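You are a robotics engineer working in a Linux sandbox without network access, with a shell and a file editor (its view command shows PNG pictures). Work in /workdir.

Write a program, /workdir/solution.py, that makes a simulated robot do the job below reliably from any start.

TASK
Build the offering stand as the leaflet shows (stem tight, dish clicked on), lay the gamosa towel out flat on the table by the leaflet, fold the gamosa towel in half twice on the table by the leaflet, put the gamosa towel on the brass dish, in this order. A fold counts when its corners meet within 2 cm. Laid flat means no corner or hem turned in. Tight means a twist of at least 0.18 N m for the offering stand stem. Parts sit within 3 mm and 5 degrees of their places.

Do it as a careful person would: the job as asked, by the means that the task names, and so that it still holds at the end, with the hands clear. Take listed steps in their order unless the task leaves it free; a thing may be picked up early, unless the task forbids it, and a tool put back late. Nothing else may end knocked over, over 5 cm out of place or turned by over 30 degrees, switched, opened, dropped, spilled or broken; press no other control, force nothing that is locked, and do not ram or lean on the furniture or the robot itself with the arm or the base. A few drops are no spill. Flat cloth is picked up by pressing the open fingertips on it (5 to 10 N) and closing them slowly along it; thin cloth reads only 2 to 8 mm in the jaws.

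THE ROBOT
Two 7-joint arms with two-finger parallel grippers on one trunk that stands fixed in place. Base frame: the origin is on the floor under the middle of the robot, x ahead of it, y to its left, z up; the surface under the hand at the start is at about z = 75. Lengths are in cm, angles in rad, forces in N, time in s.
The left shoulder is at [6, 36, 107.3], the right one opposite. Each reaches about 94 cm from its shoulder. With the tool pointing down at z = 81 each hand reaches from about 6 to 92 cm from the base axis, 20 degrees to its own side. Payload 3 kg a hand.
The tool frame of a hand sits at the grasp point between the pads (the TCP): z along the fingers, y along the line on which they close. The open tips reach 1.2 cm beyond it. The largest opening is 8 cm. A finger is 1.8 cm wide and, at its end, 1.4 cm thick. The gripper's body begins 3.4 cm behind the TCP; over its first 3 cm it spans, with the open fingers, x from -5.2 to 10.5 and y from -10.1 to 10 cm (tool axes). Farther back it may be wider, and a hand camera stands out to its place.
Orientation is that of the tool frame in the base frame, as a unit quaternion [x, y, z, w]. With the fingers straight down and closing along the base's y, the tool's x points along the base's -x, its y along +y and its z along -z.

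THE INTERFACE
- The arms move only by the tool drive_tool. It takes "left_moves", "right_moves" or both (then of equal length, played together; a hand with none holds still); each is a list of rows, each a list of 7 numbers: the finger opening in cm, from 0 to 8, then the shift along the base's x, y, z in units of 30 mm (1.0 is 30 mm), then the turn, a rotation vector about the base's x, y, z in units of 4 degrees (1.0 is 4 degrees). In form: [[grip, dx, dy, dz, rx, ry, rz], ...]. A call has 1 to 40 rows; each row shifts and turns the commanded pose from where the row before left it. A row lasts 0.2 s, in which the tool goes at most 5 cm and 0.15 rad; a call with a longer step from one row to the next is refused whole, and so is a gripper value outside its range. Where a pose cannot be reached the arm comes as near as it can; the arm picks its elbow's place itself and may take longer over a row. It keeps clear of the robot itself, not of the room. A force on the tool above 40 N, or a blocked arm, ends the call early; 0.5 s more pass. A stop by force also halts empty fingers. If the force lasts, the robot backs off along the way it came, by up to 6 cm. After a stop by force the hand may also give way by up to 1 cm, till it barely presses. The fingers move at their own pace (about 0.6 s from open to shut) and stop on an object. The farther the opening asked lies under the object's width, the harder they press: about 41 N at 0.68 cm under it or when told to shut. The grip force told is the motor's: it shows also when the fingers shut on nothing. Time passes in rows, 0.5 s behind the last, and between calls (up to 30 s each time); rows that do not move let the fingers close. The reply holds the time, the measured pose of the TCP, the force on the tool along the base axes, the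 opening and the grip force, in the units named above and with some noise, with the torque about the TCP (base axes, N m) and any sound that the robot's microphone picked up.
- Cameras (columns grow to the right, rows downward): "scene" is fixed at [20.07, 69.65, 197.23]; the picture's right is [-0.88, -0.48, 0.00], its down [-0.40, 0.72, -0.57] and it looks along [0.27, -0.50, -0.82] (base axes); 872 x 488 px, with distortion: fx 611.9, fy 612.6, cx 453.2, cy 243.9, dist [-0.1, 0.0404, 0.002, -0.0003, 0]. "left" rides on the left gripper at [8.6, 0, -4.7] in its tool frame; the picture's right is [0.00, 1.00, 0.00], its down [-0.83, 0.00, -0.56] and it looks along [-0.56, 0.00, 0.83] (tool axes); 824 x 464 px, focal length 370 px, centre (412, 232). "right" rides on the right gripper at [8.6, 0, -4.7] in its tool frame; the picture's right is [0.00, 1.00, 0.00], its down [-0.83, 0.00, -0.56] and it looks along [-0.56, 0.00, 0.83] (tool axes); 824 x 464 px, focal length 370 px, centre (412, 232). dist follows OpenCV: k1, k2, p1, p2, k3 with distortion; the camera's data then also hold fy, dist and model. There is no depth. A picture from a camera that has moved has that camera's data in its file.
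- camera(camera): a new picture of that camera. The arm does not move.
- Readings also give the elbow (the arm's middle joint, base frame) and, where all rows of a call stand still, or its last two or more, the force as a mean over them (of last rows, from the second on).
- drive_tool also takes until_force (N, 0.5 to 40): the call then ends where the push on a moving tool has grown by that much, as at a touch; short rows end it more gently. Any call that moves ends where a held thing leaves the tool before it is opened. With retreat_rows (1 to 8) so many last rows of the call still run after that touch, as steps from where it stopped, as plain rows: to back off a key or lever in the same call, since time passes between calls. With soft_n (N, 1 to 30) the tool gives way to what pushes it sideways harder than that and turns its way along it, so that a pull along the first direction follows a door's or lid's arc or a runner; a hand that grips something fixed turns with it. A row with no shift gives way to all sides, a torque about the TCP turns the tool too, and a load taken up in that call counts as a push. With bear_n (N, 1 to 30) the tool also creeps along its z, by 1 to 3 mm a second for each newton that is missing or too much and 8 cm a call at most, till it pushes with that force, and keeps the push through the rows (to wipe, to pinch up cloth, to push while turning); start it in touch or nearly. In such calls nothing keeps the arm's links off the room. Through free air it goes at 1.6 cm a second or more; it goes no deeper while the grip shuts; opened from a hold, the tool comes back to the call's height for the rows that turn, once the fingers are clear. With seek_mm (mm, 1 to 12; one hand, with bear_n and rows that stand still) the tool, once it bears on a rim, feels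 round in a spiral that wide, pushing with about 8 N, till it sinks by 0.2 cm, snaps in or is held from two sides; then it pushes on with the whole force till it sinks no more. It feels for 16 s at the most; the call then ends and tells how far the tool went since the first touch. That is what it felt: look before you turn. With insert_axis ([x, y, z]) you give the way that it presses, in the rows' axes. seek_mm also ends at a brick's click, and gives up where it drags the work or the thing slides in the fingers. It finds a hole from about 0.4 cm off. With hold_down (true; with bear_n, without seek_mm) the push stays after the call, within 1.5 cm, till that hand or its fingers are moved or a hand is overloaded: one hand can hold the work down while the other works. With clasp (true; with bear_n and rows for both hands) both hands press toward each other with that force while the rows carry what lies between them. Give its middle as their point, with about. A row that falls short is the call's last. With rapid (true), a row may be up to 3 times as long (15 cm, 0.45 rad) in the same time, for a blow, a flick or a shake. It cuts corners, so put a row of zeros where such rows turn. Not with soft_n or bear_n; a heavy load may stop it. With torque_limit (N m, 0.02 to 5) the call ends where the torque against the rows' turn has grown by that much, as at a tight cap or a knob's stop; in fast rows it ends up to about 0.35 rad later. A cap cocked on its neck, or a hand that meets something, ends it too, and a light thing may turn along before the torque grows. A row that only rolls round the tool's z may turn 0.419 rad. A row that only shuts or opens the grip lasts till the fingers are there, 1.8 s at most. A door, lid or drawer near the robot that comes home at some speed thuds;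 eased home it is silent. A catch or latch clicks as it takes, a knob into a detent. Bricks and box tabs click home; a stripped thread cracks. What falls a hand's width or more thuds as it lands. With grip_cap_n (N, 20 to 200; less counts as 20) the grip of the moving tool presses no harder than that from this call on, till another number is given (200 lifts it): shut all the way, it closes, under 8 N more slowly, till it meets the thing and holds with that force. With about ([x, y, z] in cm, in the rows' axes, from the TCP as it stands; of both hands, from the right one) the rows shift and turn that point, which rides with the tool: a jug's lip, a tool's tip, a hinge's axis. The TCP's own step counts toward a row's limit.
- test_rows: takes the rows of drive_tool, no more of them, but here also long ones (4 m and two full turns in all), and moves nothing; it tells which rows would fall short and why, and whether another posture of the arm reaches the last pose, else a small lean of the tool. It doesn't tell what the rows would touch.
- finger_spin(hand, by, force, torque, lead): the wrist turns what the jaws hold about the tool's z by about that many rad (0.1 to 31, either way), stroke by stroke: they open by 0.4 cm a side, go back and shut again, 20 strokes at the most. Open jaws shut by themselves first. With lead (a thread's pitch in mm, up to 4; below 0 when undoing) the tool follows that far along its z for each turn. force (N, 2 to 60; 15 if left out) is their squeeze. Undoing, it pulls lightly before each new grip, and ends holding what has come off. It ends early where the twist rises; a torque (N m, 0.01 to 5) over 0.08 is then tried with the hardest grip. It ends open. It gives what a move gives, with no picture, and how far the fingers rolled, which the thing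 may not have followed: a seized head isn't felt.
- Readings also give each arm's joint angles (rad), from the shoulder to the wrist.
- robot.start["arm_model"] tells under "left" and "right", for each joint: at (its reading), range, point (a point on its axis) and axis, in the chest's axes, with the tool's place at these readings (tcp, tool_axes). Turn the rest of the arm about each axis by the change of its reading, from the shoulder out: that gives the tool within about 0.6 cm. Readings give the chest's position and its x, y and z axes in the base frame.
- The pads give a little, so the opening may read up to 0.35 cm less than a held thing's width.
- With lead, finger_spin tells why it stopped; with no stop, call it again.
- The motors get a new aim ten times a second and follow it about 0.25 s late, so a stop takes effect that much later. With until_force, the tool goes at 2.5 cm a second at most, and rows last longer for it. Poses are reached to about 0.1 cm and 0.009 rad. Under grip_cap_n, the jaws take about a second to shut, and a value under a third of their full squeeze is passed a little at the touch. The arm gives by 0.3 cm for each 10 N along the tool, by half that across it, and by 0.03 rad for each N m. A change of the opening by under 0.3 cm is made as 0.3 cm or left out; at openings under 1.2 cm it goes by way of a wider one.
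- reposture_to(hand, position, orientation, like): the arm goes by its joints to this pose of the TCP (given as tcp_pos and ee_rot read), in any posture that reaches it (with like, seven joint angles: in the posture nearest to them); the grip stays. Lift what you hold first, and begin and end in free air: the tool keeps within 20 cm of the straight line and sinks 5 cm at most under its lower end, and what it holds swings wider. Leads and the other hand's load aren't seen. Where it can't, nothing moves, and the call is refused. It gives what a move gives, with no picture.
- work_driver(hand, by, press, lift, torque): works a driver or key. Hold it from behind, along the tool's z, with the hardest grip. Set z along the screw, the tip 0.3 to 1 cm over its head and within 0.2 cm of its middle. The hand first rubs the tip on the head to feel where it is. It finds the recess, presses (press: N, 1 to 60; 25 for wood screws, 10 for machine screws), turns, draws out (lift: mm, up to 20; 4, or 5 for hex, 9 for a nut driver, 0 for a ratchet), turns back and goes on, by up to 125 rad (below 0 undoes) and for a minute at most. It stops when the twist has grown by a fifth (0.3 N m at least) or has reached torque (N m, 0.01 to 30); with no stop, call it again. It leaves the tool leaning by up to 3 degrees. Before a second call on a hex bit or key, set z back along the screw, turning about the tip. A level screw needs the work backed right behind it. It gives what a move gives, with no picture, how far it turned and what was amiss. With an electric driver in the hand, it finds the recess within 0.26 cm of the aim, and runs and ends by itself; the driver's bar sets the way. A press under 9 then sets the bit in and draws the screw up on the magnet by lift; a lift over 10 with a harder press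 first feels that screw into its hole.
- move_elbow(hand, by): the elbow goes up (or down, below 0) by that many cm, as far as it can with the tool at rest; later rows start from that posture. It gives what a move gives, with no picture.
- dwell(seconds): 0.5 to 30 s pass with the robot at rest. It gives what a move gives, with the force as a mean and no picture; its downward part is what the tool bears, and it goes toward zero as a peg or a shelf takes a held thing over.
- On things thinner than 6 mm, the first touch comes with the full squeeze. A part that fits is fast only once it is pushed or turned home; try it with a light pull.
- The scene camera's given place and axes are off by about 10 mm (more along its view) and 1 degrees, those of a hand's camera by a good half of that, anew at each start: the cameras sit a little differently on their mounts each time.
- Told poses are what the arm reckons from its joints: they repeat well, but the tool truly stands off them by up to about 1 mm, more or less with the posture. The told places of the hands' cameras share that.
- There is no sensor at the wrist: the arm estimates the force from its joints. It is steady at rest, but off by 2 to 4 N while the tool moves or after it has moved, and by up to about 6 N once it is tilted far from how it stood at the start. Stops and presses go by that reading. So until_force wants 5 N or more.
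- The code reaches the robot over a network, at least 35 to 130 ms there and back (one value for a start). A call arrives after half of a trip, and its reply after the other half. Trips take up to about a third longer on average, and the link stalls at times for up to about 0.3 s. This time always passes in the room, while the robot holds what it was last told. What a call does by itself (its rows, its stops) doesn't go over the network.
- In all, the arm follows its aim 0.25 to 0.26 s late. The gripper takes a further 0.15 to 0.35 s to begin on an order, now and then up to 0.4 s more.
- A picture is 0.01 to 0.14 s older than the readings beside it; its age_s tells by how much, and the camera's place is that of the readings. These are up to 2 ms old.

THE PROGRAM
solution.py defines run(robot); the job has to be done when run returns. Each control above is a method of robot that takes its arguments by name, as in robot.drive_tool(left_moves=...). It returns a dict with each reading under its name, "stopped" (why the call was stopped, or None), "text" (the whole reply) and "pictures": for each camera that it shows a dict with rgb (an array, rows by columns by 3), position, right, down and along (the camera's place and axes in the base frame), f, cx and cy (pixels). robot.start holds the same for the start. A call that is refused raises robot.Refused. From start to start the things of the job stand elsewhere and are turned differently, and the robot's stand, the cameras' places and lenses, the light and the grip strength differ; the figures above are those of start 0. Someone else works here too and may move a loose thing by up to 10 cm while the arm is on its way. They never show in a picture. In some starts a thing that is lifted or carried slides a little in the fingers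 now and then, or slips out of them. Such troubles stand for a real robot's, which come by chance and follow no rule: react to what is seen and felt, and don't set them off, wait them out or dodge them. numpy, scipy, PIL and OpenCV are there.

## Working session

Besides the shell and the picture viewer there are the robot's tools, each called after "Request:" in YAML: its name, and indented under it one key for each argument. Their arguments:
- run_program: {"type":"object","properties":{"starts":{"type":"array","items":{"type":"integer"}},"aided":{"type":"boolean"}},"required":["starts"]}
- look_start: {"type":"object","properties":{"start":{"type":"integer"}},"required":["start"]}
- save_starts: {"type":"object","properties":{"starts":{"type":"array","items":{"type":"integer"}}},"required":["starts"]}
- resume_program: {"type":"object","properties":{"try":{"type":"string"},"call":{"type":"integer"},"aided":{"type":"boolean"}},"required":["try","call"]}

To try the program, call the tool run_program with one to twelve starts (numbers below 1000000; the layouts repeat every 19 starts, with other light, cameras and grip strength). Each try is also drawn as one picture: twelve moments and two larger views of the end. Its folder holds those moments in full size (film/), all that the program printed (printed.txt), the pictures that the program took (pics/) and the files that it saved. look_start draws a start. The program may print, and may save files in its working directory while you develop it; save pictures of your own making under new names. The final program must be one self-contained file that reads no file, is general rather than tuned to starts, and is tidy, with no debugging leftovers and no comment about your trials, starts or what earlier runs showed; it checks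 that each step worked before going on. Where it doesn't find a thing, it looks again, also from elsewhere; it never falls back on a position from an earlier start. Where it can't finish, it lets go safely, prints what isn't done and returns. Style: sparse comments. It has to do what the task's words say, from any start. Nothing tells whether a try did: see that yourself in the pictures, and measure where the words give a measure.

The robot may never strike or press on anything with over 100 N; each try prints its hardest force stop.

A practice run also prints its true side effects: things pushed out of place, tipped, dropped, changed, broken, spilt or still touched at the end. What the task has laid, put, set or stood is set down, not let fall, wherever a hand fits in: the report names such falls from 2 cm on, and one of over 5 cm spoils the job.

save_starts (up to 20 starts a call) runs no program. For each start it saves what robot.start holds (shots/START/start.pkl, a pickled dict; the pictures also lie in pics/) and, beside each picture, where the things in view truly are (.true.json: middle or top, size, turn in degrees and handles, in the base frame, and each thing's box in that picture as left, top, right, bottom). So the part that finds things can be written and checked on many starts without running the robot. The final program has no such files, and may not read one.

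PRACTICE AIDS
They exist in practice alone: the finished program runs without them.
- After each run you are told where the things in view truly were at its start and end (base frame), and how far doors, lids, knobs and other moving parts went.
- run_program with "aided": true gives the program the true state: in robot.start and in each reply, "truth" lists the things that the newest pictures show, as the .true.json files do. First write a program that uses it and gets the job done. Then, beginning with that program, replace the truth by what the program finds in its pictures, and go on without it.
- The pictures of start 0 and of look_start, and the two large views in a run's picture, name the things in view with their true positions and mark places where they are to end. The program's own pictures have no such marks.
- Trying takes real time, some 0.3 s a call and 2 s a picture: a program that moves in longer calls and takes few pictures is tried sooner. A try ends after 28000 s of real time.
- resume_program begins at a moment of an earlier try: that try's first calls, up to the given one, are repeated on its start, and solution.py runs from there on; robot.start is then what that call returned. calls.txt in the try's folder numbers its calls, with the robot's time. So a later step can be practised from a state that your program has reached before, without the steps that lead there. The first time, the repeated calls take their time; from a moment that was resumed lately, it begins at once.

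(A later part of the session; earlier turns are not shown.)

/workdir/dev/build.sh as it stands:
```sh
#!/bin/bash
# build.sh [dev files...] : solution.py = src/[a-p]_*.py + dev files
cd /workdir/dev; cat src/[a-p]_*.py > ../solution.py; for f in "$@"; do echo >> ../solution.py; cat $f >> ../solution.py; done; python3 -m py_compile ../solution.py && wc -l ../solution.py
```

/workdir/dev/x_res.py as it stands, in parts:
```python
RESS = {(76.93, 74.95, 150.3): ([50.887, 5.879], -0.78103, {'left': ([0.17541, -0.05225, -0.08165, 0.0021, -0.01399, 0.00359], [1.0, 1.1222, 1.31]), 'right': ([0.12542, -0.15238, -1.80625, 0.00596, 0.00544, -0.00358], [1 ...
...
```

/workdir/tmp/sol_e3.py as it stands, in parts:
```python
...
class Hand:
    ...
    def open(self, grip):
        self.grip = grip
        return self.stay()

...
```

```bash
cd /workdir/dev; cat src/g_towel.py
```

```text
def gaze(hand, place, height, yaw=0.0):
    """A picture of a place on the table from above, or from as far out as the arm reaches."""
    for back in range(0, 40, 3):
        pose = viewpoint(at(place - back * heading(yaw), TABLE + height), yaw, rad(10) + math.atan2(back, height))
        if hand.stretch(pose) < 68:
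            break
    hand.grip = 8
    hand.move(*hand.way_to(pose, 0))
    return hand.look()


class Towel:
    """Lays the towel flat with a long hem toward the robot, folds it twice and puts it on the dish."""
    LENGTH, WIDTH = 41.2, 26.3
    DISH_FLOOR = 91.55
    FLAP = 4.1

    def __init__(self, rig, dish):
        self.rig, self.dish = rig, dish
        self.left, self.right = rig.hands
        self.near = max(3.5, self.left.shoulder[0] + 29)
        self.tolerance = 1.8

    def go(self, hand, *way, **options):
        return hand.move(*(hand.reaching(pose) for pose in way), **options)

    def together(self, pairs, **options):
        """Moves both hands through pairs of poses, raised where a leaning gripper would graze the table."""
        ways = {hand: [] for hand in self.rig.hands}
        for pair in pairs:
            points = np.vstack([hand_points(pose, 0) for pose in pair.values()])
            lowest = points[points[:, 0] > -1, 2].min()
            for hand, pose in pair.items():
                ways[hand].append(pose.moved(UP * max(TABLE + 0.4 - lowest, 0)))
        self.rig.move(ways, **options)
        self.holding(*ways)

    def carry(self, middles, apart, yaw, **options):
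        """Moves the hands side by side along a way of their middle, their cameras turned outward by yaw."""
        square = angle_of(apart) - math.pi / 2
        self.together([{hand: hand.reaching(Pose(middle + hand.side * at(apart, 0) / 2, square - hand.side * yaw), 70)
                        for hand in self.rig.hands} for middle in np.array(middles)], **options)

    def in_line(self, middle, apart):
        """Poses for the left hand beyond the right one, which leans back to keep the wrists apart."""
        out = unit(apart)
        far = self.left.reaching(Pose(middle + at(apart, 0) / 2, angle_of(out)), 70, out)
        near = self.right.reaching(Pose(middle - at(apart, 0) / 2, far.yaw, far.lean + rad(14) * out), 70.5)
        return {self.left: far, self.right: near}

    def holding(self, *hands):
        if min(hand.gap for hand in hands) < 0.08:
            raise Trouble('the cloth is not in the fingers')

    def pinch(self, poses):
        """Presses open fingertips on the cloth under their poses and closes them along it; tells whether that held."""
        for hand, pose in poses.items():
            hand.grip = 4.4
            hand.move(pose, step=2.5)
            hand.settle(pose)
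            hand.touch(-6 * UP, force=6, step=0.5)
            hand.grip = 0
        self.rig.drive({hand: [[grip] + [0.0] * 6 for grip in (4.4, 4.4, 4.4, 4.4, 3.3, 2.3, 1.3, 0.0, 0.0)] for hand in poses}, bear_n=7)
        self.rig.move({hand: [hand.pose.moved(2.5 * UP)] for hand in poses}, step=1)
        return min(hand.gap for hand in poses) > 0.08

    def fits(self, hand, pose):
        """Whether a hand can work under a pose: within reach, on the table and clear of the leaflet and the dish."""
        pose = pose.level(TABLE + TIP)
        points = hand_points(pose, 5)
        return (pose.pos[0] > 2.5 and abs(pose.pos[1]) < HALF_WIDTH - 2.5 and 20 < hand.stretch(pose) < 71
                and (points[:, 0] < LEAFLET - 1 + 0.3 * (points[:, 2] - TABLE)).all()
                and np.linalg.norm(points[:, :2] - self.dish, axis=1).min() > 17.5)

    def over(self, hand, corner, inset=3.3, height=6):
        spot = corner.tip + inset * corner.inward
        easy = hand.easy_yaw(spot)
        return Pose(at(spot, TABLE + height), easy + np.clip(wrap(angle_of(corner.inward) - easy), -rad(158), rad(158)))

    def pinch_corner(self, hand, corner):
        for inset in (3.3, 3.5, 3.8, 4.2):
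            hand.grip = 8
            self.go(hand, *hand.way_to(self.over(hand, corner, inset, 16), 0))
            corner = next((other for other in Sheet(hand.look(), corner.tip - 12, corner.tip + 12).corners(0.25)
                           if other.side == corner.side and norm(other.tip - corner.tip) < 3), None)
            if corner is None:
                break
            if self.pinch({hand: self.over(hand, corner, inset)}):
                return
        raise Trouble('the corner was not caught')

    def trail(self, yaw):
        """Lets the towel hang from the left hand and draws it out along the table."""
        left, x = self.left, 15
        self.go(left, left.pose.level(max(left.pos[2], 104)), Pose((x, 6, 124), yaw), Pose((x, -3, 124), yaw), step=3)
        self.rig.call('dwell', seconds=1)
        self.go(left, *(Pose((x, y, z), yaw) for y, z in ((2, 117), (21, 103), (39, 95))), step=2)
        self.holding(left)

    def turn_out(self, sheet):
        """Lifts the trailing end and lays it away from the robot, which brings the side of the long hem on top."""
        left, right = self.left.pos, self.right
        away = np.linalg.norm(sheet.cloth - left[:2], axis=1)
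        end = sheet.cloth[abs(away - away.max() + 3.5) < 0.5].mean(0)
        if not self.pinch({right: right.reaching(Pose(at(end, TABLE + 6), angle_of(left[:2] - end)), 71)}):
            return
        start = Pose(left + unit(np.array([9, end[1], 101]) - left) * (norm(right.pos - left) - 2), rad(90))
        self.go(right, start, step=2.5)
        if right.touch(unit(start.pos - left) * (43 - norm(start.pos - left)), force=6, step=0.4):
            right.move(right.pose.moved(unit(left - right.pos)))
        span = norm(right.pos - left)
        self.holding(*self.rig.hands)
        self.go(right, *(Pose((x, left[1] - math.sqrt(span ** 2 - (x - left[0]) ** 2 - (z - left[2]) ** 2), z), rad(90))
                         for x, z in ((7, 98), (14, 91), (21, 84), (26, 79.5))), step=1.5)
        right.open(7)
        right.move(right.pose.level(96))

    def second_corner(self):
        """Finds the corner at the other end of the long hem that the left hand holds."""
        for turns_left in (3, 2, 1, 0):
            sheet = Sheet(gaze(self.right, np.array([16, 13]), 34, rad(70)))
            for corner in sheet.corners():
                toward = self.left.pos - at(corner.tip, TABLE)
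                if corner.side < 0 and 26 < norm(toward) < 41 and corner.hem @ unit(toward[:2]) > 0.5:
                    return corner
            if turns_left:
                self.turn_out(sheet)
        raise Trouble('no second corner showed')

    def tauten(self, most):
        """Draws the hands apart in small steps till the cloth between them is just taut."""
        left, right = self.left, self.right
        apart, pulls = unit(left.pos - right.pos), []
        while norm(left.pos - right.pos) < most and not (pulls and pulls[-1] > pulls[0] + 4.5):
            step = {hand: self.rig.row(0, hand.pose, hand.pose.moved(hand.side * 0.25 * apart)) for hand in self.rig.hands}
            self.rig.drive({hand: [row] for hand, row in step.items()})
            pulls.append((right.force - left.force) @ apart / 2)
            self.holding(left, right)
        return norm(left.pos - right.pos)

    def let_go(self, grip=7.0):
        """Opens both hands at once, in the air, so that the pleats spring flat."""
        for hand in self.rig.hands:
            hand.grip = grip
        self.rig.drive({hand: [[grip] + [0.0] * 6] * 2 for hand in self.rig.hands})

    def withdraw(self):
        self.rig.move({hand: [hand.pose.level(86), hand.reaching(hand.pose.moved([0, 3 if hand.side > 0 else -12, 0]).level(104), 70)]
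                       for hand in self.rig.hands})
        self.right.park()

    def smooth(self):
        """Strokes the two corners that were just let go outward with the shut fingertips."""
        hands = self.rig.hands
        outward = {hand: unit([-1, hand.side, 0]) for hand in hands}
        self.rig.move({hand: [hand.pose.moved(outward[hand] + 2 * UP)] for hand in hands})
        for hand in hands:
            hand.open(0)
            hand.move(hand.pose.level(TABLE + 3))
            hand.touch(-3 * UP, force=5, step=0.4)
        self.rig.move({hand: [hand.pose.moved(1.8 * outward[hand])] for hand in hands}, step=0.3, bear_n=4)

    def lay(self):
        near = self.near
        y = next((y for y in np.arange(18, 12, -0.5)
                  if self.left.stretch(self.left.reaching(Pose((near + 27.5, y + 19, 101), 0), 70)) < 70.5), 12)
        span = min(norm(self.left.pos - self.right.pos) - 2, 33)
        self.carry([(near + 12, y + 2, 106)], (0, span), rad(45), step=2.5)
        span = self.tauten(39)
        self.carry([(near + x, y, z) for x, z in ((26, 104), (27.5, 101))], (0, span), rad(45), step=2)
        self.rig.call('dwell', seconds=1)
        self.carry([(near + x, y, z) for x, z in ((20, 92), (8.5, 81), (4.5, 79))], (0, span), rad(45), step=1.5)
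        self.let_go()
        self.smooth()
        self.withdraw()

    def drop_off(self, *hands):
        """Sets down what the hands hold, away from the table's edges."""
        middle = np.mean([hand.pos for hand in hands], 0)
        shift = at(np.clip(middle[:2], (12, 4), (22, 32)), 80) - middle
        self.rig.move({hand: [hand.reaching(Pose(hand.pos + shift * [1, 1, down], hand.pose.yaw)) for down in (0.5, 1)] for hand in hands}, step=2)
        self.let_go()

    def take_anywhere(self, hand, sheet, level, usable):
        """Pinches the towel as far out as is usable."""
        spots = sheet.points[cv2.erode(sheet.mask.astype(np.uint8), disc(5)) > 0][::30]
        poses = [Pose(at(spot, level + 8), hand.easy_yaw(spot) + rad(45) * hand.side) for spot in spots]
        poses = sorted(filter(usable, poses), key=lambda pose: -norm(pose.pos[:2] - sheet.cloth.mean(0)))
        for pose in poses[:40:10]:
            self.go(hand, *hand.way_to(pose, level + 14))
            if self.pinch({hand: pose}):
                return True
        return False

    def fetch(self):
        """Brings the towel back from the dish or from the right side of the table."""
        hand = self.right
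        self.left.park()
        view = gaze(hand, self.dish + [-6, 8], 50)
        if not (self.take_anywhere(hand, Sheet(view, self.dish - 17, self.dish + 17, self.DISH_FLOOR + 0.4), self.DISH_FLOOR,
                                   lambda pose: norm(pose.pos[:2] - self.dish) < 9.5)
                or self.take_anywhere(hand, Sheet(view, (-2, -HALF_WIDTH), (LEAFLET, 20)), TABLE, lambda pose: self.fits(hand, pose))):
            raise Trouble('the towel was not found within reach')
        self.go(hand, hand.pose.level(hand.pos[2] + 22), Pose((15, 8, 112), 0), step=2)
        self.drop_off(hand)
        hand.park()

    def shuffle(self, sheet, corners):
        """Draws the towel out anew, so that other corners may show."""
        if corners:
            self.pinch_corner(self.left, corners[0])
        elif not self.take_anywhere(self.left, sheet, TABLE, lambda pose: self.fits(self.left, pose)):
            return self.fetch()
        self.trail(rad(70))
        self.drop_off(self.left)

    def unfurl(self, sheet, corners):
        """Takes the two corners of a long hem and lays the towel out by them, if a corner offers itself."""
        lefts, rights = ([corner for corner in corners if self.fits(hand, self.over(hand, corner))] for hand in self.rig.hands)
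        firsts = [corner for corner in lefts if corner.side > 0]
        pairs = [(a, b) for a in firsts for b in rights if b.side < 0 and 28 < a.tip[1] - b.tip[1] < 43
                 and min(a.hem @ unit(b.tip - a.tip), b.hem @ unit(a.tip - b.tip)) > 0.8]
        if pairs:
            for hand, corner in zip(self.rig.hands, pairs[0]):
                self.pinch_corner(hand, corner)
        elif firsts:
            self.pinch_corner(self.left, firsts[0])
            self.trail(0)
            self.pinch_corner(self.right, self.second_corner())
        else:
            return self.shuffle(sheet, lefts)
        self.lay()

    def flat_tips(self, sheet, corners):
        """The four tips from near left round to far left, if the towel lies flat with a long hem toward the robot."""
        quad = [corner for direction in ((-1, 1), (-1, -1), (1, -1), (1, 1)) for corner in corners
                if norm(corner.tip - sheet.tip(direction)) < 1.5]
        if len(quad) == 4:
            tips, inner = (np.array([corner.tip + inset * corner.inward for corner in quad]) for inset in (0, 2))
            sides = np.roll(tips, -1, 0) - tips
            if (abs(np.linalg.norm(sides, axis=1) - [self.LENGTH, self.WIDTH] * 2).max() < 1.5 and abs(sides[0, 0]) < 6
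                    and sheet.amount(sheet.mask, np.linspace(inner, np.roll(inner, -1, 0), 40)).min() > 0.5):
                return list(tips)

    def spread(self):
        for _ in range(10):
            try:
                sheet = Sheet(gaze(self.left, np.array([self.near + 13, 17]), 46))
                corners = sheet.corners()
                tips = self.flat_tips(sheet, corners)
                if tips:
                    return sheet, tips
                self.unfurl(sheet, corners)
            except Trouble as trouble:
                print(f'Could not lay the towel flat: {trouble}.')
                self.recover()
        raise Stuck('lay the towel flat')

    def recover(self):
        holders = [hand for hand in self.rig.hands if hand.grip == 0 and hand.gap > 0.08]
        with suppress(Trouble):
            if self.right in holders and norm(self.right.pos[:2] - self.dish) < 14:
                self.go(self.right, Pose(at(self.dish, self.DISH_FLOOR + 4), self.right.pose.yaw), step=2)
            elif holders and max(hand.pos[2] for hand in holders) > TABLE + 6:
                self.drop_off(*holders)
        self.let_go()
        for hand in self.rig.hands[::-1]:
            hand.park()

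    def check(self, tips, what):
        miss = max(norm(a - b) for a, b in itertools.combinations(tips, 2))
        if miss > self.tolerance:
            raise Trouble(f'the corners {what} are {miss:.1f} cm apart')

    def fold_across(self, sheet, tips):
        """Lifts the towel by the middles of its long hems, so that the halves hang together, and drags it down again.

        The drag ends low over the table, which draws the upper layer level with the lower one.
        """
        left, right = self.rig.hands
        across = unit(tips[2] + tips[3] - tips[0] - tips[1])
        near, far = sheet.hem_middle(tips[:2], across), sheet.hem_middle(tips[2:], -across)
        middle = (near + far) / 2
        poses = self.in_line(at(middle, TABLE + 4), far - near - 5.6 * across)
        self.go(left, poses[left].moved([0, 18, 0]).level(108))
        right.bias += at(near - Sheet(gaze(right, near - [0, 4], 34)).hem_middle(tips[:2], across), 0)
        self.go(right, poses[right].moved([0, -15, 0]).level(105))
        self.rig.move({hand: [hand.reaching(pose.moved([0, 8 * hand.side, 3]))] for hand, pose in poses.items()})
        if not self.pinch(poses):
            raise Trouble('the middle of the towel was not caught')
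        apart = (left.pos - right.pos)[:2]
        x, square = self.near + 13, np.array([norm(apart), 0])
        self.together([self.in_line(at(middle, 98), apart), self.in_line((x, -5, 98), square)], step=1.2)
        self.rig.call('dwell', seconds=1)
        self.together([self.in_line((x, y, z), square) for y, z in
                       ((-4, 95.5), (3, 92), (11, 86), (18.5, 81), (22, 77.2), (24, 76.8), (22.5, 79.5))], step=1.2)
        self.let_go(4)
        self.withdraw()
        return np.array([x, 14])

    def scoop(self, edges, inward, thickness):
        """Takes all layers at an edge: the inner fingers pin them while the outer ones come in from the bare table."""
        def pose(hand, gap):
            roll = thickness * (0.05 + 0.7 / (max(gap, 1.3) + 1.4))
            return Pose(at(edges[hand] + inward * (self.FLAP - gap / 2), TABLE + 3), angle_of(inward) - hand.side * math.pi / 2, inward * roll)

        gaps = *np.linspace(self.FLAP + 0.4, 1.3, 4).tolist(), 0.0
        starts = {hand: pose(hand, gaps[0]) for hand in edges}
        self.left.grip = self.right.grip = gaps[0]
        self.rig.move({hand: [hand.reaching(start.moved([0, 8 * hand.side, 0]).level(104)), start.moved(3 * UP)] for hand, start in starts.items()})
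        for hand, start in starts.items():
            hand.settle(start)
            hand.touch(-3 * UP, force=5, step=0.5)
        for before, gap in zip(gaps, gaps[1:]):
            rows = {hand: [self.rig.row(gap, pose(hand, before), pose(hand, before).toward(pose(hand, gap), 0.5))] * 2
                    + [[gap] + [0.0] * 6] * (1 if gap else 3) for hand in edges}
            with suppress(Trouble):
                self.rig.drive(rows, bear_n=8)
        self.left.grip = self.right.grip = 0
        self.rig.move({hand: [hand.pose.moved(2.5 * UP)] for hand in edges}, step=1)

    def pair(self, sheet, hem, end):
        """The tips of both layers at a corner of the first fold; a hidden one is as much shorter as the top one is longer."""
        outer, top = sheet.stack(hem, end)
        hidden = 2 * max((sheet.edge(top + 3 * end, hem) - outer) @ hem - 20.5, 0) * ((top - outer) @ hem < 0.5)
        self.check([top, outer + hidden * hem], 'of the first fold')
        return outer, top, outer + hidden * hem

    def take_hem(self, middle):
        """Scoops up the near hem at both ends; tells how its two tips lie from the right hand, along the end and the hem."""
        for thickness in (0.22, 0.28, 0.16):
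            sheet = Sheet(gaze(self.left, middle, 36), z=TABLE + 0.25)
            end = unit(sheet.tip((1, -1)) - sheet.tip((-1, -1)))
            self.pair(sheet, left_of(end), -end)
            outer, *tips = self.pair(sheet, left_of(end), end)
            edges = {hand: sheet.edge(outer + reach * left_of(end) + 3 * end, -end) for hand, reach in zip(self.rig.hands, (17.4, 6.2))}
            hem = unit(edges[self.left] - edges[self.right])
            self.scoop(edges, -left_of(hem), thickness)
            if self.left.gap > 0.15 and self.right.gap > 0.36:
                return (tips - edges[self.right]) @ np.array([-left_of(hem), hem]).T
            self.let_go()
            self.withdraw()
        raise Trouble('a layer stayed on the table')

    def packet(self, hand, middle, level=TABLE, height=26):
        """The top corner of the folded towel about a place, and the picture's map of it."""
        sheet = Sheet(gaze(hand, middle - [2, 3], level - TABLE + height), middle - 17, middle + 17, level + 0.4)
        return sheet.top_corner((1, 0) if level == TABLE else (1, 1)), sheet

    def fold_along(self, middle):
        """Lifts the doubled towel by its near hem, drags the far half into its place and brings the hem back onto it."""
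        left, right = self.rig.hands
        held = self.take_hem(middle)
        y, apart = 11, np.array([0, norm(left.pos - right.pos)])
        self.carry([at((left.pos + right.pos) / 2 + [5, 0, 0], 88), (6, y, 98), (2.5, y, 100.5)], apart, rad(90), step=1.5)
        self.rig.call('dwell', seconds=1)
        self.carry([(x, y, z) for x, z in ((3.5, 98), (10, 93), (18, 86), (23.5, 79.5), (25.5, 77.2), (27.5, 77), (25, 81), (19.5, 84.5))],
                   apart, rad(90), step=1.2)
        lower = Sheet(right.look(), (1, y - 17), (18, y), TABLE + 0.25).stack(np.array([0, 1]), np.array([1, 0]))
        goal = np.mean(lower, 0) + [self.FLAP + 0.4, -held[:, 1].mean()] + apart / 2
        self.carry([at(goal + [3, 0], 82.5), at(goal, 80.5)], apart, rad(90), step=1)
        self.let_go()
        self.withdraw()
        corner, _ = self.packet(left, lower[0] + [6.6, 10.3])
        self.check([*lower, corner.tip, corner.tip + [0, held[1, 1] - held[0, 1]]], 'of the second fold')
        return corner

    def push_out(self, corner):
        """Pushes the packet by its long crease, turning it, till its corners stand out over the table's edge."""
        hand = self.left
        for _ in range(4):
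            if corner.tip[0] < -3.6:
                hand.park()
                return corner
            turn, middle = rad(60) - angle_of(corner.hem), corner.packet_middle
            spin = turned(UP * turn)[:2, :2]
            way = heading(angle_of(corner.end) + turn / 2)
            shift = -way * max((middle + spin @ (corner.tip - middle))[0] + 4.6, 0) / way[0]
            finger = middle + 6.6 * corner.end + np.clip(43 * turn / (norm(shift) + 0.1), -5.5, 5.5) * corner.hem
            start = Pose(at(finger + 2.5 * corner.end, TABLE + 3), angle_of(corner.end))
            hand.grip = 5
            self.go(hand, *hand.way_to(start, 83))
            hand.touch(-3 * UP, step=0.5)
            z = hand.pos[2] + 0.2
            self.go(hand, start.level(z), start.to(at(finger + 0.5 * corner.end, z)),
                    Pose(at(middle + shift + spin @ (finger - middle), z), start.yaw + turn), step=0.4, turn=0.04)
            hand.move(hand.pose.moved([1, 0, 6]))
            corner, _ = self.packet(hand, middle + shift - [2, 0])
        raise Trouble('the packet did not slide to the edge')

    def clamp(self, corner):
        """Takes the overhanging corners by their faces: the lower finger comes under them and lifts them against the upper one."""
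        hand, inward = self.right, unit(3.6 * corner.hem + 2.6 * corner.end)
        spot = corner.tip + inward * min((-0.3 - corner.tip[0]) / inward[0], 4.6)
        under = Pose(at(spot, TABLE + 0.3), rad(135), heading(rad(45)) * rad(42))
        hand.grip = 7
        hand.move(under.moved([6, -4, 22]), under.moved([-1, -4.5, 8]))
        hand.move(under.moved([-1, -4.5, 0]), under, under.moved(2.5 * UP), step=0.6)
        hand.open(0)
        hand.stay(2)
        if hand.gap < 0.36:
            raise Trouble('not all layers are in the fingers')

    def offer(self, corner):
        """Takes the packet by its corners and draws it over the rim onto the dish."""
        hand = self.right
        self.clamp(self.push_out(corner))
        start, (x, y) = hand.pose, self.dish + [1.2, 0]
        self.go(hand, start.moved([2, 2, 7]), Pose((11, start.pos[1] + 4, 101), start.yaw),
                Pose((x, y + 26, 113), math.pi), step=1.5, turn=0.1)
        self.holding(hand)
        self.go(hand, *(Pose((x, y + ahead, z), math.pi, (0, rad(lean)))
                        for ahead, z, lean in ((12, 110, 0), (2, 103, 10), (-6.7, 95.5, 20))), step=1.2)
        self.holding(hand)
        hand.open(4)
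        hand.move(hand.pose.moved([0, -3, 4]), hand.pose.level(106), step=1.5)
        corner, sheet = self.packet(hand, self.dish, self.DISH_FLOOR, 29)
        self.check(sheet.stack(corner.hem, corner.end), 'on the dish')
        if norm(corner.packet_middle - self.dish) > 6:
            raise Trouble('the packet is not in the middle of the dish')

    def serve(self):
        """Folds are undone and made anew if their corners miss, with more patience at first than later."""
        for self.tolerance in (1.8, 1.9, 2.0, 2.5, 4.0):
            try:
                return self.offer(self.fold_along(self.fold_across(*self.spread())))
            except Trouble as trouble:
                print(f'Starting over with the towel: {trouble}.')
                self.recover()
        raise Stuck('fold the towel and put it on the dish')
```

```bash
cd /workdir/dev; cat src/f_cloth.py; cat x_hook.py x_tow.py x_full.py x_e3.py x_e1.py mkres.py
```

```text
def red(colours):
    """How red each place of a map is against the reddest near it; wood, white and glare give none."""
    excess = np.maximum(colours[..., 0] - colours[..., 1] - 2 * np.maximum(colours[..., 1] - colours[..., 2], 0), 0)
    return ramp(excess / np.maximum(cv2.dilate(excess, disc(1)), 0.3 * colours[..., 0] + 10), 0.25, 0.65)


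def white(colours):
    green, blue, _ = chroma(colours)
    return ramp(green, -0.06, -0.02) * ramp(blue, -0.2, -0.12)


def disc(width):
    return cv2.getStructuringElement(cv2.MORPH_ELLIPSE, (2 * round(width / 2 / Sheet.STEP) + 1,) * 2)


class Corner:
    """A corner of the towel: its tip, and the directions of the red long hem and of the white end from there."""
    DIAMOND = np.array([4.3, 4.1])
    PRINT = [(grid(low, high, 0.2).reshape(-1, 2), is_red) for low, high, is_red in (
        ((0.3, 0.3), (1.7, 1.1), True), ((2.0, 0.3), (4.0, 1.1), True), ((1.6, 1.8), (1.6, 3.6), True),
        ((-0.9, 0.2), (-0.3, 1.4), False), ((0.2, -0.9), (3.6, -0.3), False), ((0.3, 1.9), (0.9, 3.5), False),
        ((2.3, 1.9), (3.1, 2.9), False))]

    def __init__(self, tip, hem, end, score):
        self.tip, self.hem, self.end, self.score = tip, hem, end, score
        self.inward = unit(hem + end)
        self.side = 1 if end @ left_of(hem) > 0 else -1
        self.packet_middle = tip + 10.3 * hem + 6.6 * end


class Sheet:
    """The towel from above: a map of its red print, and the outline of all cloth that hangs together with it."""
    STEP = 0.125

    def __init__(self, view, low=(-2, -14), high=(LEAFLET - 0.5, HALF_WIDTH + 2), z=TABLE + 0.1):
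        self.points = grid(low, high, self.STEP)
        colours, self.seen = view.sample(at(self.points, z))
        self.red = (red(colours) * self.seen).astype(np.float32)
        pale = white(colours) * self.seen
        pale *= (self.points[..., 0] > 0.8) | (colours[..., 1] > 0.8 * np.percentile(colours[..., 1] * pale, 98))
        cloth = (cv2.GaussianBlur(pale.astype(np.float32), (0, 0), 1) > 0.5) | (self.red > 0.5)
        cloth = cv2.morphologyEx(cv2.morphologyEx(cloth.astype(np.uint8), cv2.MORPH_CLOSE, disc(0.8)), cv2.MORPH_OPEN, disc(0.5))
        _, labels = cv2.connectedComponents(cloth)
        amounts = np.bincount(labels.ravel(), (self.red * cloth).ravel()) * self.STEP ** 2
        self.mask = (labels == amounts.argmax()) & (amounts.max() > 2)
        self.cloth = self.points[self.mask]
        dot, gap, frame = (self.filtered([(np.vstack([radius * around(24) for radius in radii]), True)])
                           for radii in ((0.1, 0.25), (0.7,), (1.15, 1.25)))
        self.diamonds = np.minimum(dot, frame) - gap

    def filtered(self, pattern):
        half = round(4.5 / self.STEP)
        kernel = np.zeros((2 * half + 1,) * 2, np.float32)
        for spots, is_red in pattern:
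            np.add.at(kernel, tuple(np.round(spots / self.STEP).astype(int).T + half), (1 if is_red else -1) / len(spots))
        return cv2.filter2D(self.red, -1, kernel, borderType=cv2.BORDER_CONSTANT)

    def amount(self, layer, points):
        index = ((points - self.points[0, 0]) / self.STEP)[..., ::-1].astype(np.float32)
        return cv2.remap(layer.astype(np.float32), index.reshape(-1, index.shape[-2], 2), None, cv2.INTER_LINEAR).reshape(index.shape[:-1])

    def refine_corner(self, tip, angle, turn):
        best = None
        for reach, twist in ((0.3, 8), (0.1, 3)):
            options = grid((-2,) * 4, (2,) * 4, 1).reshape(-1, 4) * [reach / 2, reach / 2, rad(twist) / 2, rad(twist)]
            options += [*tip, angle, angle + turn * math.pi / 2] if best is None else best
            axes = heading(options[:, 2:])
            scores = np.prod([abs(self.amount(self.red, options[:, None, :2] + spots @ axes).mean(1) - (not is_red))
                              for spots, is_red in Corner.PRINT], 0) - 0.1 * abs((axes[:, 0] * axes[:, 1]).sum(1))
            best = options[scores.argmax()]
        axes = heading(best[2:])
        diamond = self.amount(self.diamonds, best[:2] + grid((3.6, 3.3), (5.2, 5.1), 0.1).reshape(-1, 2) @ axes).max()
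        return Corner(best[:2], *axes, float(scores.max() * (0.5 + 0.5 * ramp(diamond, 0.2, 0.5))))

    def corners(self, least=0.6):
        """The corners that the print shows, the clearest first."""
        shapes = list(itertools.product(np.radians(np.arange(0, 360, 10)), (1, -1)))
        scores = np.array([self.filtered([(spots @ [heading(angle), turn * left_of(heading(angle))], is_red) for spots, is_red in Corner.PRINT])
                           for angle, turn in shapes])
        best, which = scores.max(0), scores.argmax(0)
        peaks = np.argwhere((best == cv2.dilate(best, disc(1))) & (best > 1.7) & (cv2.erode(self.seen.astype(np.uint8), disc(3), borderValue=0) > 0))
        found = [self.refine_corner(self.points[i, j], *shapes[which[i, j]]) for i, j in peaks]
        found = sorted((corner for corner in found if corner.score > least), key=lambda corner: -corner.score)
        return [corner for i, corner in enumerate(found) if all(norm(corner.tip - other.tip) > 2 for other in found[:i])]

    def edge(self, point, direction):
        """Where the cloth ends on the line from a point in a direction."""
        offsets = self.cloth - point
        offsets = offsets[abs(offsets @ left_of(direction)) < 1]
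        if not len(offsets):
            raise Trouble('the edge of the towel was not found')
        return point + direction * np.percentile(offsets @ direction, 99.5)

    def hem_middle(self, tips, inward):
        """The middle of a long hem, halfway between the inner red bands."""
        bands = []
        for tip, other in (tips, tips[::-1]):
            line = tip + 2.8 * inward + np.outer(np.arange(5.9, 8.5, 0.05), unit(other - tip))
            weights = self.amount(self.red, line)
            if not 0.12 < weights.mean() < 0.5:
                raise Trouble('a band of the print is not where it should be')
            bands.append(weights @ line / weights.sum())
        return self.edge(np.mean(bands, 0), -inward)

    def tip(self, direction):
        """The outermost point of the cloth in a direction."""
        if not len(self.cloth):
            raise Trouble('the towel was not found')
        return self.cloth[np.argsort(self.cloth @ direction)[-3:]].mean(0)

    def top_corner(self, toward):
        """The corner of a packet's top layer, told by the two diamonds that run from it roughly toward a direction."""
        marks = cv2.GaussianBlur(self.diamonds, (0, 0), 1)
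        peaks = [(marks[i, j], self.points[i, j]) for i, j in np.argwhere((marks == cv2.dilate(marks, disc(3))) & (marks > 0.25))]
        pairs = [(one + other, a, b) for (one, a), (other, b) in itertools.permutations(peaks, 2)
                 if abs(norm(b - a) - 4.55) < 0.6 and (b - a) @ toward > 0]
        if not pairs:
            raise Trouble('the top of the packet does not lie flat')
        score, first, second = max(pairs, key=lambda pair: pair[0])
        end = unit(second - first)
        return Corner(first - Corner.DIAMOND @ [left_of(end), end], left_of(end), end, score)

    def stack(self, hem, end):
        """At a stack of corners: the tip of their common outline, and that of the top layer, told by its first diamond."""
        axes, tip = np.array([hem, end]), self.tip(-hem - end)
        offsets = (self.cloth - tip) @ axes.T
        outer = tip + np.percentile(offsets[(offsets < 2.5).all(1)], 3, axis=0) @ axes
        spots = grid((3, 2.3), (7.5, 6.5), 0.1).reshape(-1, 2)
        marks = self.amount(self.diamonds, outer + spots @ axes)
        if marks.max() < 0.3:
            raise Trouble('the top corner does not lie flat')
        return outer, outer + np.maximum(spots[marks.argmax()] - Corner.DIAMOND, 0) @ axes
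import re, pickle as _pk, time as _tm
np.set_printoptions(precision=2, suppress=True, linewidth=200)
T0 = _tm.time(); CAP = [40]; LOG = []; TRUTH = {}; _look = Hand.look; _call = Rig.call; CALLS = [0]
def _c(self, control, **kw):
    CALLS[0] += 1
    if _tm.time() - T0 > CAP[0] * 60: print('CAP'); raise SystemExit
    r = _call(self, control, **kw)
    if r.get('truth'):
        for t in r['truth']:
            if 'centre' in t or t['name'] not in TRUTH: TRUTH[t['name']] = t
    return r
Rig.call = _c
def true(rig, name, key='centre'):
    return rig.local([t for n, t in TRUTH.items() if n.endswith(name)][0][key])
def _l(self):
    v = _look(self); rig = self.rig
    import inspect
    tr = {n: {k: (rig.local(x) if k in ('centre', 'own_corners') else x) for k, x in t.items()} for n, t in TRUTH.items()}
    LOG.append(dict(call=CALLS[0], hand=self.name, png=cv2.imencode('.png', v.raw)[1], view={k: x for k, x in v.__dict__.items() if k not in ('raw', 'rgb')}, pos=self.pos, rot=self.rot, grip=self.grip, truth=tr,
                    by=[f.function for f in inspect.stack()[1:4]], frame=(rig.origin, rig.axes)))
    return v
Hand.look = _l
def dump(rig):
    out = []
    for e in LOG:
        v = e['view']; h = getattr(rig, e['hand'])
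        out.append(dict(e, balance=h.balance, mount=h.mount))
    _pk.dump(out, open('log.pkl', 'wb'))
VERB = [1]
def watch(owner, name, show):
    f = getattr(owner, name) if not isinstance(owner, dict) else owner[name]
    def g(*a, **k):
        r = f(*a, **k)
        if VERB[0]:
            s = show(r, *a, **k)
            if s: print(s, end=' ')
        return r
    owner.__setitem__(name, g) if isinstance(owner, dict) else setattr(owner, name, g)
_drive = Rig.drive
def _d(self, rows, **o):
    try: return _drive(self, rows, **o)
    except Trouble as t:
        print('\n  !call', CALLS[0], t, [(h.name[0], h.pos.round(1).tolist(), h.gap) for h in rows], re.findall(r'[^\n]*out of reach[^\n]*', self.state['text'])); raise
Rig.drive = _d
RIG = []
def corners_true(rig):
    return true(rig, 'towel', 'own_corners')
def tw(rig, tag=''):
    rig.call('camera', camera='scene')
    if 'gamosa towel' not in TRUTH: return
    t = TRUTH['gamosa towel']; k = corners_true(rig)
    d = np.linalg.norm(k[:, None] - k[None], axis=2); d2 = np.linalg.norm(k[:, None, :2] - k[None, :, :2], axis=2)
    x = ' SPREAD %.1f/%.1f' % (d2.max(), d.max()) if d.max() < 9 else ' PAIRS %.1f %.1f' % tuple(np.sort(d[np.triu_indices(4, 1)])[:2]) if np.sort(d[np.triu_indices(4, 1)])[1] < 5 else ''
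    print('\n W%d' % CALLS[0], _tm.strftime('%M'), tag, str(k.round(1).tolist()).replace(', ', ',').replace('],[', ' ').strip('[]'), t['lies_open'], t['top_z'], x, end=' '); return k
watch(Sheet, 'corners', lambda r, *a: '<' + ' '.join('%.1f,%.1f%s%.1f' % (*c.tip, '?RL'[c.side], c.score) for c in r) + '>')
watch(Sheet, 'stack', lambda r, *a: 'out%.1f,%.1f top%.1f,%.1f' % (*r[0], *r[1]))
for name in ('turn_out', 'lay', 'fold_across', 'push_out', 'clamp', 'offer', 'drop_off'):
    watch(Towel, name, lambda r, t, *a, name=name: tw(t.rig, name) is None and '')
watch(Towel, 'pinch', lambda r, t, hs: 'p' + '/'.join('%.2f' % h.gap for h in hs))
watch(Towel, 'scoop', lambda r, t, hs, *a: 's' + '/'.join('%.2f' % h.gap for h in hs))
watch(Sheet, 'top_corner', lambda r, *a: 'tc%.1f,%.1f@%.0f:%.1f' % (*r.tip, math.degrees(angle_of(r.hem)), r.score))
watch(Towel, 'clamp', lambda r, t, *a: 'c%.2f' % t.right.gap)
_chk = Towel.check
def _check(self, tips, what):
    print('chk%.1f' % max(norm(a - b) for a, b in itertools.combinations(tips, 2)), end=' ')
    if 'second' in what: tw(self.rig, 'packet')
    return _chk(self, tips, what)
Towel.check = _check
RIG = []
_run = run; _R = Rig.__init__
def _ri(self, robot): _R(self, robot); RIG[:] = [self]
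Rig.__init__ = _ri
watch(Stand, 'build', lambda r, s, *a: 'STATE %d %s %s' % (CALLS[0], {'dish': s.dish.place.round(2).tolist()}, _tm.strftime('%M')))
def run(robot):
    try: _run(robot)
    except SystemExit: pass
    finally: dump(RIG[0])
def run(robot):
    rig, dish = restore(robot); t = Towel(rig, dish); t.tolerance = 9
    try: t.offer(t.fold_along(np.array([t.near + 13, 16])))
    except Trouble as e: print('TROUBLE', e); tw(rig)
    finally: dump(rig)
def run(robot):
    rig, dish = restore(robot); t = Towel(rig, dish); t.tolerance = 9
    try:
        m = t.fold_across(*t.spread())
        gaze(t.left, m - [5, 0], 38)
    except Trouble as e: print('TROUBLE', e); tw(rig)
    finally: dump(rig)
# mkres.py : writes x_res.py with restore(robot) for resumed programs (keyed by the scene camera's place)
import pickle,sys,numpy as np,math,json,glob,re
R={}
for d in sys.argv[1:]:
    d='/workdir/runs/'+d; L=pickle.load(open(d+'/log.pkl','rb'))
    o,ax=L[-1]['frame']; H={e['hand']:(np.round(e['mount'],5).tolist(),np.round(e['balance'],4).tolist()) for e in L}
    dish=eval(re.search(r'STATE \d+ (\{.*\})',open(d+'/printed.txt').read()).group(1))['dish']
    R[tuple(json.load(open(d+'/pics/000_scene.json'))['position'])]=(np.round(o[:2],3).tolist(),round(math.atan2(ax[1,0],ax[0,0]),5),H,dish)
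open('/workdir/dev/x_res.py','w').write('''RESS = %r
def restore(robot):
    p = robot.camera(camera='scene')['pictures']['scene']['position']; CALLS[0] = 0
    RES = RESS[min(RESS, key=lambda k: norm(np.subtract(k, p)))]
    rig = Rig(robot); RIG[:] = [rig]; rig.adopt_frame(np.array(RES[0]), RES[1])
    if 'left_tcp_pos' not in rig.state: rig.call('dwell', seconds=0.5)
    for h in rig.hands:
        h.mount, h.balance = map(np.array, RES[2][h.name]); h.grip = 0 if h.gap < 1 else min(h.gap, 8)
        h.yaw = h.bearing(h.pos) + h.side * h.reading('joint angles')[6]
    return rig, np.array(RES[3])
'''%(R,))
```

```bash
cd /workdir/dev; cat src/c_survey.py src/d_parts.py; cat t_l.py t_z.py t_v.py offl.py; nproc; free -g
```

```text
def survey(rig):
    """Looks round with both hands, calibrates their cameras and takes the table's frame."""
    views = {hand: [] for hand in rig.hands}
    for x, y, z, yaw, tilt in ((42, 22, 116, 35, 30), (32, 22, 125, 0, 20), (52, 22, 122, 0, 8),
                               (48, 42, 118, -50, 30), (62, 38, 120, -95, 20)):
        rig.move({hand: [viewpoint(np.array([x, y * hand.side, z]), rad(yaw) * hand.side, rad(tilt))] for hand in rig.hands})
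        for hand in rig.hands:
            views[hand].append(hand.look())
    for hand in rig.hands:
        calibrate(hand, views[hand])
    views = views[rig.left] + views[rig.right]
    origin, yaw, score = find_table(views)
    if score < 0.6:
        raise Trouble('the table was not found')
    rig.adopt_frame(origin, yaw)
    for view in views:
        view.eye, view.axes = rig.local(view.eye), rig.axes.T @ view.axes
    return views


def overhead(hand, place, height, yaw=None, tilt=rad(10)):
    """Brings the camera straight over a place, at a yaw near the given one, and takes a picture."""
    easy = hand.easy_yaw(place)
    wanted = hand.pose.yaw if yaw is None else yaw
    poses = [viewpoint(at(place, TABLE + height), option, tilt) for option in easy + np.radians(np.arange(-135, 136, 15))]
    poses.sort(key=lambda pose: abs(pose.yaw - wanted) + max(hand.stretch(pose) - 66, 34 - hand.stretch(pose), 0))
    for pose in poses[:8]:
        way = hand.way_to(hand.reaching(pose), pose.pos[2])
        if hand.can(*way):
            hand.move(*way)
            return hand.look()
    raise Trouble('no viewpoint is in reach')


def brass(colours):
    green, blue, _ = chroma(colours)
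    return np.maximum(ramp(green - blue, 0.1, 0.3), ramp(colours[..., :2].min(-1), 240, 252))


def silver(colours):
    green, blue, _ = chroma(colours)
    return ramp(green, -0.2, -0.02) * ramp(green - blue, 0.25, 0.1)


class Part:
    """A part of the stand: its circles as (radius, height), and where it was seen last."""

    def __init__(self, name, stuff, rims, bulk):
        self.name, self.stuff, self.rims, self.bulk = name, stuff, rims, bulk
        self.radius, self.level = rims[0]
        self.place = self.axis = None

    def outlines(self):
        yield None, self.radius * around(48), self.level


class Stem(Part):
    PROFILE = np.array([(-3.7, 0), (-3.55, 1.3), (-3.2, 2.15), (-2.7, 2.15), (-1.8, 1.15), (-0.6, 1.15), (0.2, 1.5),
                        (0.9, 1.2), (1.3, 1.4), (1.95, 2.7), (3.4, 2.7), (3.55, 0)])

    def outlines(self):
        """Standing, or lying with its head toward some side."""
        yield from super().outlines()
        outline = np.vstack([self.PROFILE, self.PROFILE[::-1] * [1, -1]])
        for axis in around(120):
            yield axis, outline @ [axis, left_of(axis)], 2.4


def mosaic(views, stuff, points, z):
    """How much of a stuff the views show at the points, steep sight lines counting most, and where any of them sees."""
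    total, weights = 0.0, 1e-9
    for view in views:
        colours, clear = view.sample(at(points, z))
        weight = clear * (1 + ((points - view.eye[:2]) ** 2).sum(-1) / (view.eye[2] - z) ** 2) ** -6.0
        total, weights = total + weight * stuff(colours), weights + weight
    return (total / weights).astype(np.float32), (weights > 1e-5).astype(np.float32)


def spot_part(views, part, others, low, high, step):
    """The best match of the part's outline in a box of the table: score, place and, if it lies, the way to its head."""
    margin = part.radius + 2.5
    points = grid(np.subtract(low, margin), np.add(high, margin), step)
    allowed = np.all((points >= low) & (points <= high), -1)
    for other in others:
        allowed &= np.linalg.norm(points - other.place, axis=-1) > other.bulk + part.bulk - 0.8
    maps, best, half = {}, (-1.0, None, None), round(margin / step)
    for axis, outline, level in part.outlines():
        if level not in maps:
            maps[level] = mosaic(views, part.stuff, points, TABLE + level)
        amount, seen = maps[level]
        inside = np.zeros((2 * half + 1,) * 2, np.uint8)
        cv2.fillPoly(inside, [np.round((outline[:, ::-1] / step + half) * 16).astype(np.int32)], 1, shift=4)
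        band = cv2.getStructuringElement(cv2.MORPH_ELLIPSE, (2 * round((0.8 + part.radius / 16) / step) + 1,) * 2)
        score = np.where(allowed, 0.0, -9.0)
        for sign, area in ((1, inside - cv2.erode(inside, band)), (-1, cv2.dilate(inside, band) - inside)):
            kernel = area / np.float32(area.sum())
            cover = cv2.filter2D(seen, -1, kernel, borderType=cv2.BORDER_CONSTANT)
            score += sign * cv2.filter2D(amount, -1, kernel, borderType=cv2.BORDER_CONSTANT) / np.maximum(cover, 0.1) - 9 * (cover < 0.6)
        index = np.unravel_index(score.argmax(), score.shape)
        if score[index] > best[0]:
            best = float(score[index]), points[index], axis
    return best


def rim_strength(view, rims, bases, axes=np.eye(3), floor=FINGER_ROW, blur=0.8):
    """For each base point: the mean contrast across circles about it, as far as they are in sight."""
    total, count = 0.0, 0.0
    for radius, height in rims:
        pixels = view.pixels(bases[:, None] + at(radius * around(96), height) @ axes.T)
        across = (np.roll(pixels, 1, 1) - np.roll(pixels, -1, 1))[..., ::-1] * [1, -1]
        across *= blur / (np.linalg.norm(across, axis=-1, keepdims=True) + 1e-6)
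        step = np.log((view.colours(pixels + across) + 8) / (view.colours(pixels - across) + 8))
        clear = view.clear(pixels, floor)
        total, count = total + (np.tanh(np.linalg.norm(step, axis=-1) / 0.3) * clear).sum(1), count + clear.sum(1)
    return total / np.maximum(count, 22 * len(rims))


def fit_rims(view, rims, base, reach, axes=np.eye(3), floor=FINGER_ROW):
    """Shifts a base point in its plane till the circles about it lie on edges."""
    for span, step, blur in ((reach, reach / 12, 1.5), (reach / 8, reach / 48, 0.8)):
        bases = base + at(grid((-span, -span), (span, span), step), 0).reshape(-1, 3) @ axes.T
        strength = rim_strength(view, rims, bases, axes, floor, blur)
        base = bases[strength.argmax()]
    return base, float(strength.max())


def fit_held_dish(view, rims, pivot, base, axes):
    """The base point and axes of a dish that has swung a little about the fingers and may have slid in them."""
    def placed(change):
        spin = turned(axes @ change[:3] / 15)
        return pivot + spin @ (base - pivot) + axes @ [change[3], 0, change[4]], spin @ axes

    def cost(change, blur, rims):
        point, frame = placed(change)
        return 0.02 * change[3:] @ change[3:] - rim_strength(view, rims, point[None], frame, 464, blur)[0]

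    def refined(change):
        for blur, size, circles in ((3, 0.2, rims[-2:]), (3, 0.15, rims), (1.5, 0.1, rims), (1, 0.05, rims)):
            fit = minimize(cost, change, (blur, circles), 'Nelder-Mead',
                           options={'initial_simplex': change + np.eye(6, 5) * size, 'xatol': 0.01, 'fatol': 3e-4})
            change = fit.x
        return fit

    guesses = grid((-0.4, -2.6, -2, 0, 0), (0.4, 0.6, 2, 0, 0), 0.2).reshape(-1, 5) * [3, 1, 1, 1, 1]
    guesses = sorted(guesses, key=lambda change: cost(change, 3, rims[-2:]))
    fit = min(map(refined, guesses[:6]), key=lambda fit: fit.fun)
    return *placed(fit.x), -fit.fun
exec(open('offl.py').read())
for d in sys.argv[1:]:
    L=pickle.load(open(glob.glob('../runs/%s*'%d)[0]+'/log.pkl','rb'))
    print(d,' '.join('%d:c%d:%s'%(i,e['call'],(e['by'][1] if e['by'][0] in('gaze','overhead') else e['by'][0])[:8]) for i,e in enumerate(L) if i>9))
exec(open('offl.py').read())
# t_z.py cols box RUN:idx,idx ...   (box = x0,y0,x1,y1,z)
ims=[]; st=float(os.environ.get('ST',.08)); x0,y0,x1,y1,z=map(float,sys.argv[2].split(','))
for a in sys.argv[3:]:
    r,ii=a.split(':'); L=load(glob.glob('../runs/%s*'%r.replace('/','_start'))[0])
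    for i in ii.split(','):
        e=L[int(i)]
        P=grid((x0,y0),(x1,y1),st); c,ok=e['view'].sample(at(P,z),464); im=u8(255*(c/255)**1.5).copy()
        if 'gamosa towel' in e['truth'] and 'own_corners' in e['truth']['gamosa towel']:
          for n,p in zip('CBAD',tru(e,'towel','own_corners')):
            q=tuple(int(v) for v in ((p[:2]-(x0,y0))/st)[::-1]); cv2.circle(im,q,2,(0,0,255),-1); cv2.putText(im,n,q,0,.5,(0,200,255),1)
        cv2.putText(im,'%s:%s'%(r,i),(3,14),0,.5,(255,255,0),1); ims.append(im)
mont(ims,int(sys.argv[1]))
exec(open('offl.py').read())
import sys
L=load(sorted(glob.glob('../runs/%s_*'%sys.argv[1]))[int(os.environ.get('I',0))])
sel=[int(a) for a in sys.argv[3:]] or range(len(L))
ims=[]
for i in sel:
    e=L[i]; v=e['view']; im=u8(v.rgb).copy(); fl=e["hand"]=="right" and v.axes[2,2]>-.6
    if 'gamosa towel' in e['truth']:
        for n,p in zip('CBAD',v.pixels(tru(e,'towel','own_corners'))): cv2.putText(im,n,tuple(int(x) for x in np.clip(p,-999,2000)),0,.6,(0,0,255),2)
    if fl: im=im[::-1,::-1].copy()
    cv2.putText(im,'%d c%d %s'%(i,e['call'],e['by'][:2]),(5,20),0,.6,(255,255,0),2); ims.append(cv2.resize(im,None,fx=float(os.environ.get('S',.7)),fy=float(os.environ.get('S',.7)),interpolation=cv2.INTER_AREA))
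mont(ims,int(sys.argv[2]))
import pickle,sys,time,glob,json,os
SRC='/workdir/dev/src/'
exec(''.join(open(f).read() for f in sorted(glob.glob(SRC+'[a-p]_*.py'))))
np.set_printoptions(precision=2,suppress=True,linewidth=200)
class Fake:
    start={}
def fake_rig(): return Rig(Fake())
def put(rig,h,pos,rot): rig.state={**rig.state,h+'_tcp_pos':pos,h+'_ee_rot':Rotation.from_matrix(rot).as_quat()}
def mont(ims,cols,out='/workdir/tmp/a.png'):
    H=max(i.shape[0] for i in ims); W=max(i.shape[1] for i in ims); L=[]
    for i in ims:
        b=np.zeros((H+2,W+2,3),np.uint8); b[:i.shape[0],:i.shape[1]]=i if i.ndim==3 else i[...,None]; L.append(b)
    while len(L)%cols: L.append(L[0]*0)
    cv2.imwrite(out,np.vstack([np.hstack(L[i:i+cols]) for i in range(0,len(L),cols)])[...,::-1])
def load(d):
    L=pickle.load(open(d+'/log.pkl','rb'))
    for e in L:
        v=View.__new__(View); v.__dict__.update(e['view']); v.raw=cv2.imdecode(e['png'],1); v.rebalance(e['balance']); e['view']=v
    return L
def tru(e,name,key='centre'): return np.array([t for n,t in e['truth'].items() if n.endswith(name)][0][key])
def u8(a): return np.clip(a,0,255).astype(np.uint8)
def draw(s,views,z=75.1,corners=None,extra=()):
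    c,ok=views[0].sample(at(s.points,z)); a=u8(c*(.5+.5*ok[...,None])).copy()
    cs,_=cv2.findContours(s.mask.astype(np.uint8),cv2.RETR_LIST,cv2.CHAIN_APPROX_NONE); cv2.drawContours(a,cs,-1,(0,200,0),1)
    P=lambda p: tuple(int(round(x)) for x in ((p[:2]-s.points[0,0])/s.STEP)[::-1])
    for k in (s.corners(.2) if corners is None else corners):
        cv2.line(a,P(k.tip),P(k.tip+4*k.hem),(0,0,255),1); cv2.line(a,P(k.tip),P(k.tip+3*k.end),(0,255,255),1)
        cv2.putText(a,'%.2f%s'%(k.score,'?RL'[k.side]),P(k.tip-2*k.inward),0,.45,(255,255,0),1)
    for p in extra: cv2.circle(a,P(p),2,(255,0,255),-1)
    return a
def oldview(f):
    j=json.load(open(f.replace('.png','.json'))); j['rgb']=cv2.imread(f)[...,::-1]; rig=fake_rig(); rig.adopt_frame(np.array([42.5,0]),0)
    rig.left.balance=np.array([1,1,1.06]); return View(j,rig.left)
2
               total        used        free      shared  buff/cache   available
Mem:               3           0           3           0           0           3
Swap:              0           0           0
```

```bash
cd /workdir/runs; ls -d 11[0-9]_*; cat 113_start116/printed.txt | head -40; sed -n 1,400p 113_start116/calls.txt | cut -c1-110 | awk 'NR%6==0' | head -70
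```

```text
110_start100
111_start100
112_start100
112_start104
112_start106
112_start114
113_start114
113_start115
113_start116
113_start119
113_start121
113_start123
113_start125
113_start127
STATE 187 {'dish': [22.12, -30.16]} 30 <17.5,12.0R0.9> <17.5,12.4R0.5 8.9,17.3L0.4> p0.23 <19.6,3.5R1.0> p0.34 
 W216 36 turn_out 25.6,4.5,75.7 19.1,37.7,75.1 12.2,39.2,95.1 13.0,15.3,75.1 0.3 95.1  <13.2,15.2L0.9 25.6,5.0R0.6> <13.2,15.3L0.8 14.3,23.6R0.3> p0.00 <13.3,15.3L0.9 14.4,23.2R0.3> p0.21 
 W271 44 lay 28.1,-4.5,75.1 30.2,36.5,75.1 4.2,38.9,75.6 1.7,-2.4,75.1 0.99 75.6  <30.3,36.7L1.0 1.8,-2.3L1.0 27.9,-4.5R1.0 4.1,39.3R0.9> p0.21/0.25 
 W297 49 fold_across 30.6,5.0,75.3 29.4,5.6,75.2 3.0,5.2,75.1 3.9,4.7,75.5 0.52 76.7  PAIRS 1.1 1.3 out30.2,5.0 top30.1,5.0 chk0.3 out2.9,4.9 top3.9,4.9 chk1.0 CAP
6 3.9 s camera
12 10.0 s camera
18 20.8 s drive_tool
24 25.8 s camera
30 35.4 s drive_tool
36 42.8 s drive_tool
42 48.4 s drive_tool
48 57.9 s drive_tool
54 65.5 s camera
60 89.4 s drive_tool
66 94.5 s camera
72 104.6 s drive_tool
78 114.6 s test_rows
84 125.0 s drive_tool
90 133.4 s drive_tool
96 142.1 s camera
102 159.9 s drive_tool
108 169.6 s drive_tool
114 182.7 s drive_tool
120 198.1 s drive_tool
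126 216.1 s drive_tool
132 225.9 s drive_tool
138 238.0 s drive_tool
144 245.9 s drive_tool
150 252.2 s drive_tool
156 258.7 s camera
162 264.3 s camera
168 271.1 s drive_tool
174 288.3 s drive_tool
180 296.5 s drive_tool
186 308.8 s drive_tool
192 317.8 s camera
198 328.5 s drive_tool
204 348.3 s drive_tool
210 362.6 s drive_tool
216 379.0 s camera
222 385.8 s drive_tool
228 396.0 s camera
234 413.6 s drive_tool
240 418.3 s drive_tool
246 423.2 s drive_tool
252 428.0 s drive_tool
258 441.6 s drive_tool
264 448.9 s drive_tool
270 459.2 s reposture_to
276 468.6 s camera
282 478.1 s drive_tool
288 491.8 s drive_tool
294 514.1 s test_rows
300 525.2 s drive_tool
```

```bash
cd /workdir/dev; cp x_res.py x_res_old.py; python3 mkres.py 113_start114 113_start115 113_start116 113_start119 113_start121 113_start127 && python3 - <<'E'
exec(open('x_res_old.py').read().split('def restore')[0]); old=RESS
s=open('x_res.py').read(); exec(s.split('def restore')[0]); new={**old,**RESS}
open('x_res.py','w').write('RESS = %r\ndef restore'%(new,)+s.split('def restore')[1]); print(len(new))
E
./build.sh x_hook.py x_res.py x_tow.py x_e3.py
```

```text
11
1656 ../solution.py
```

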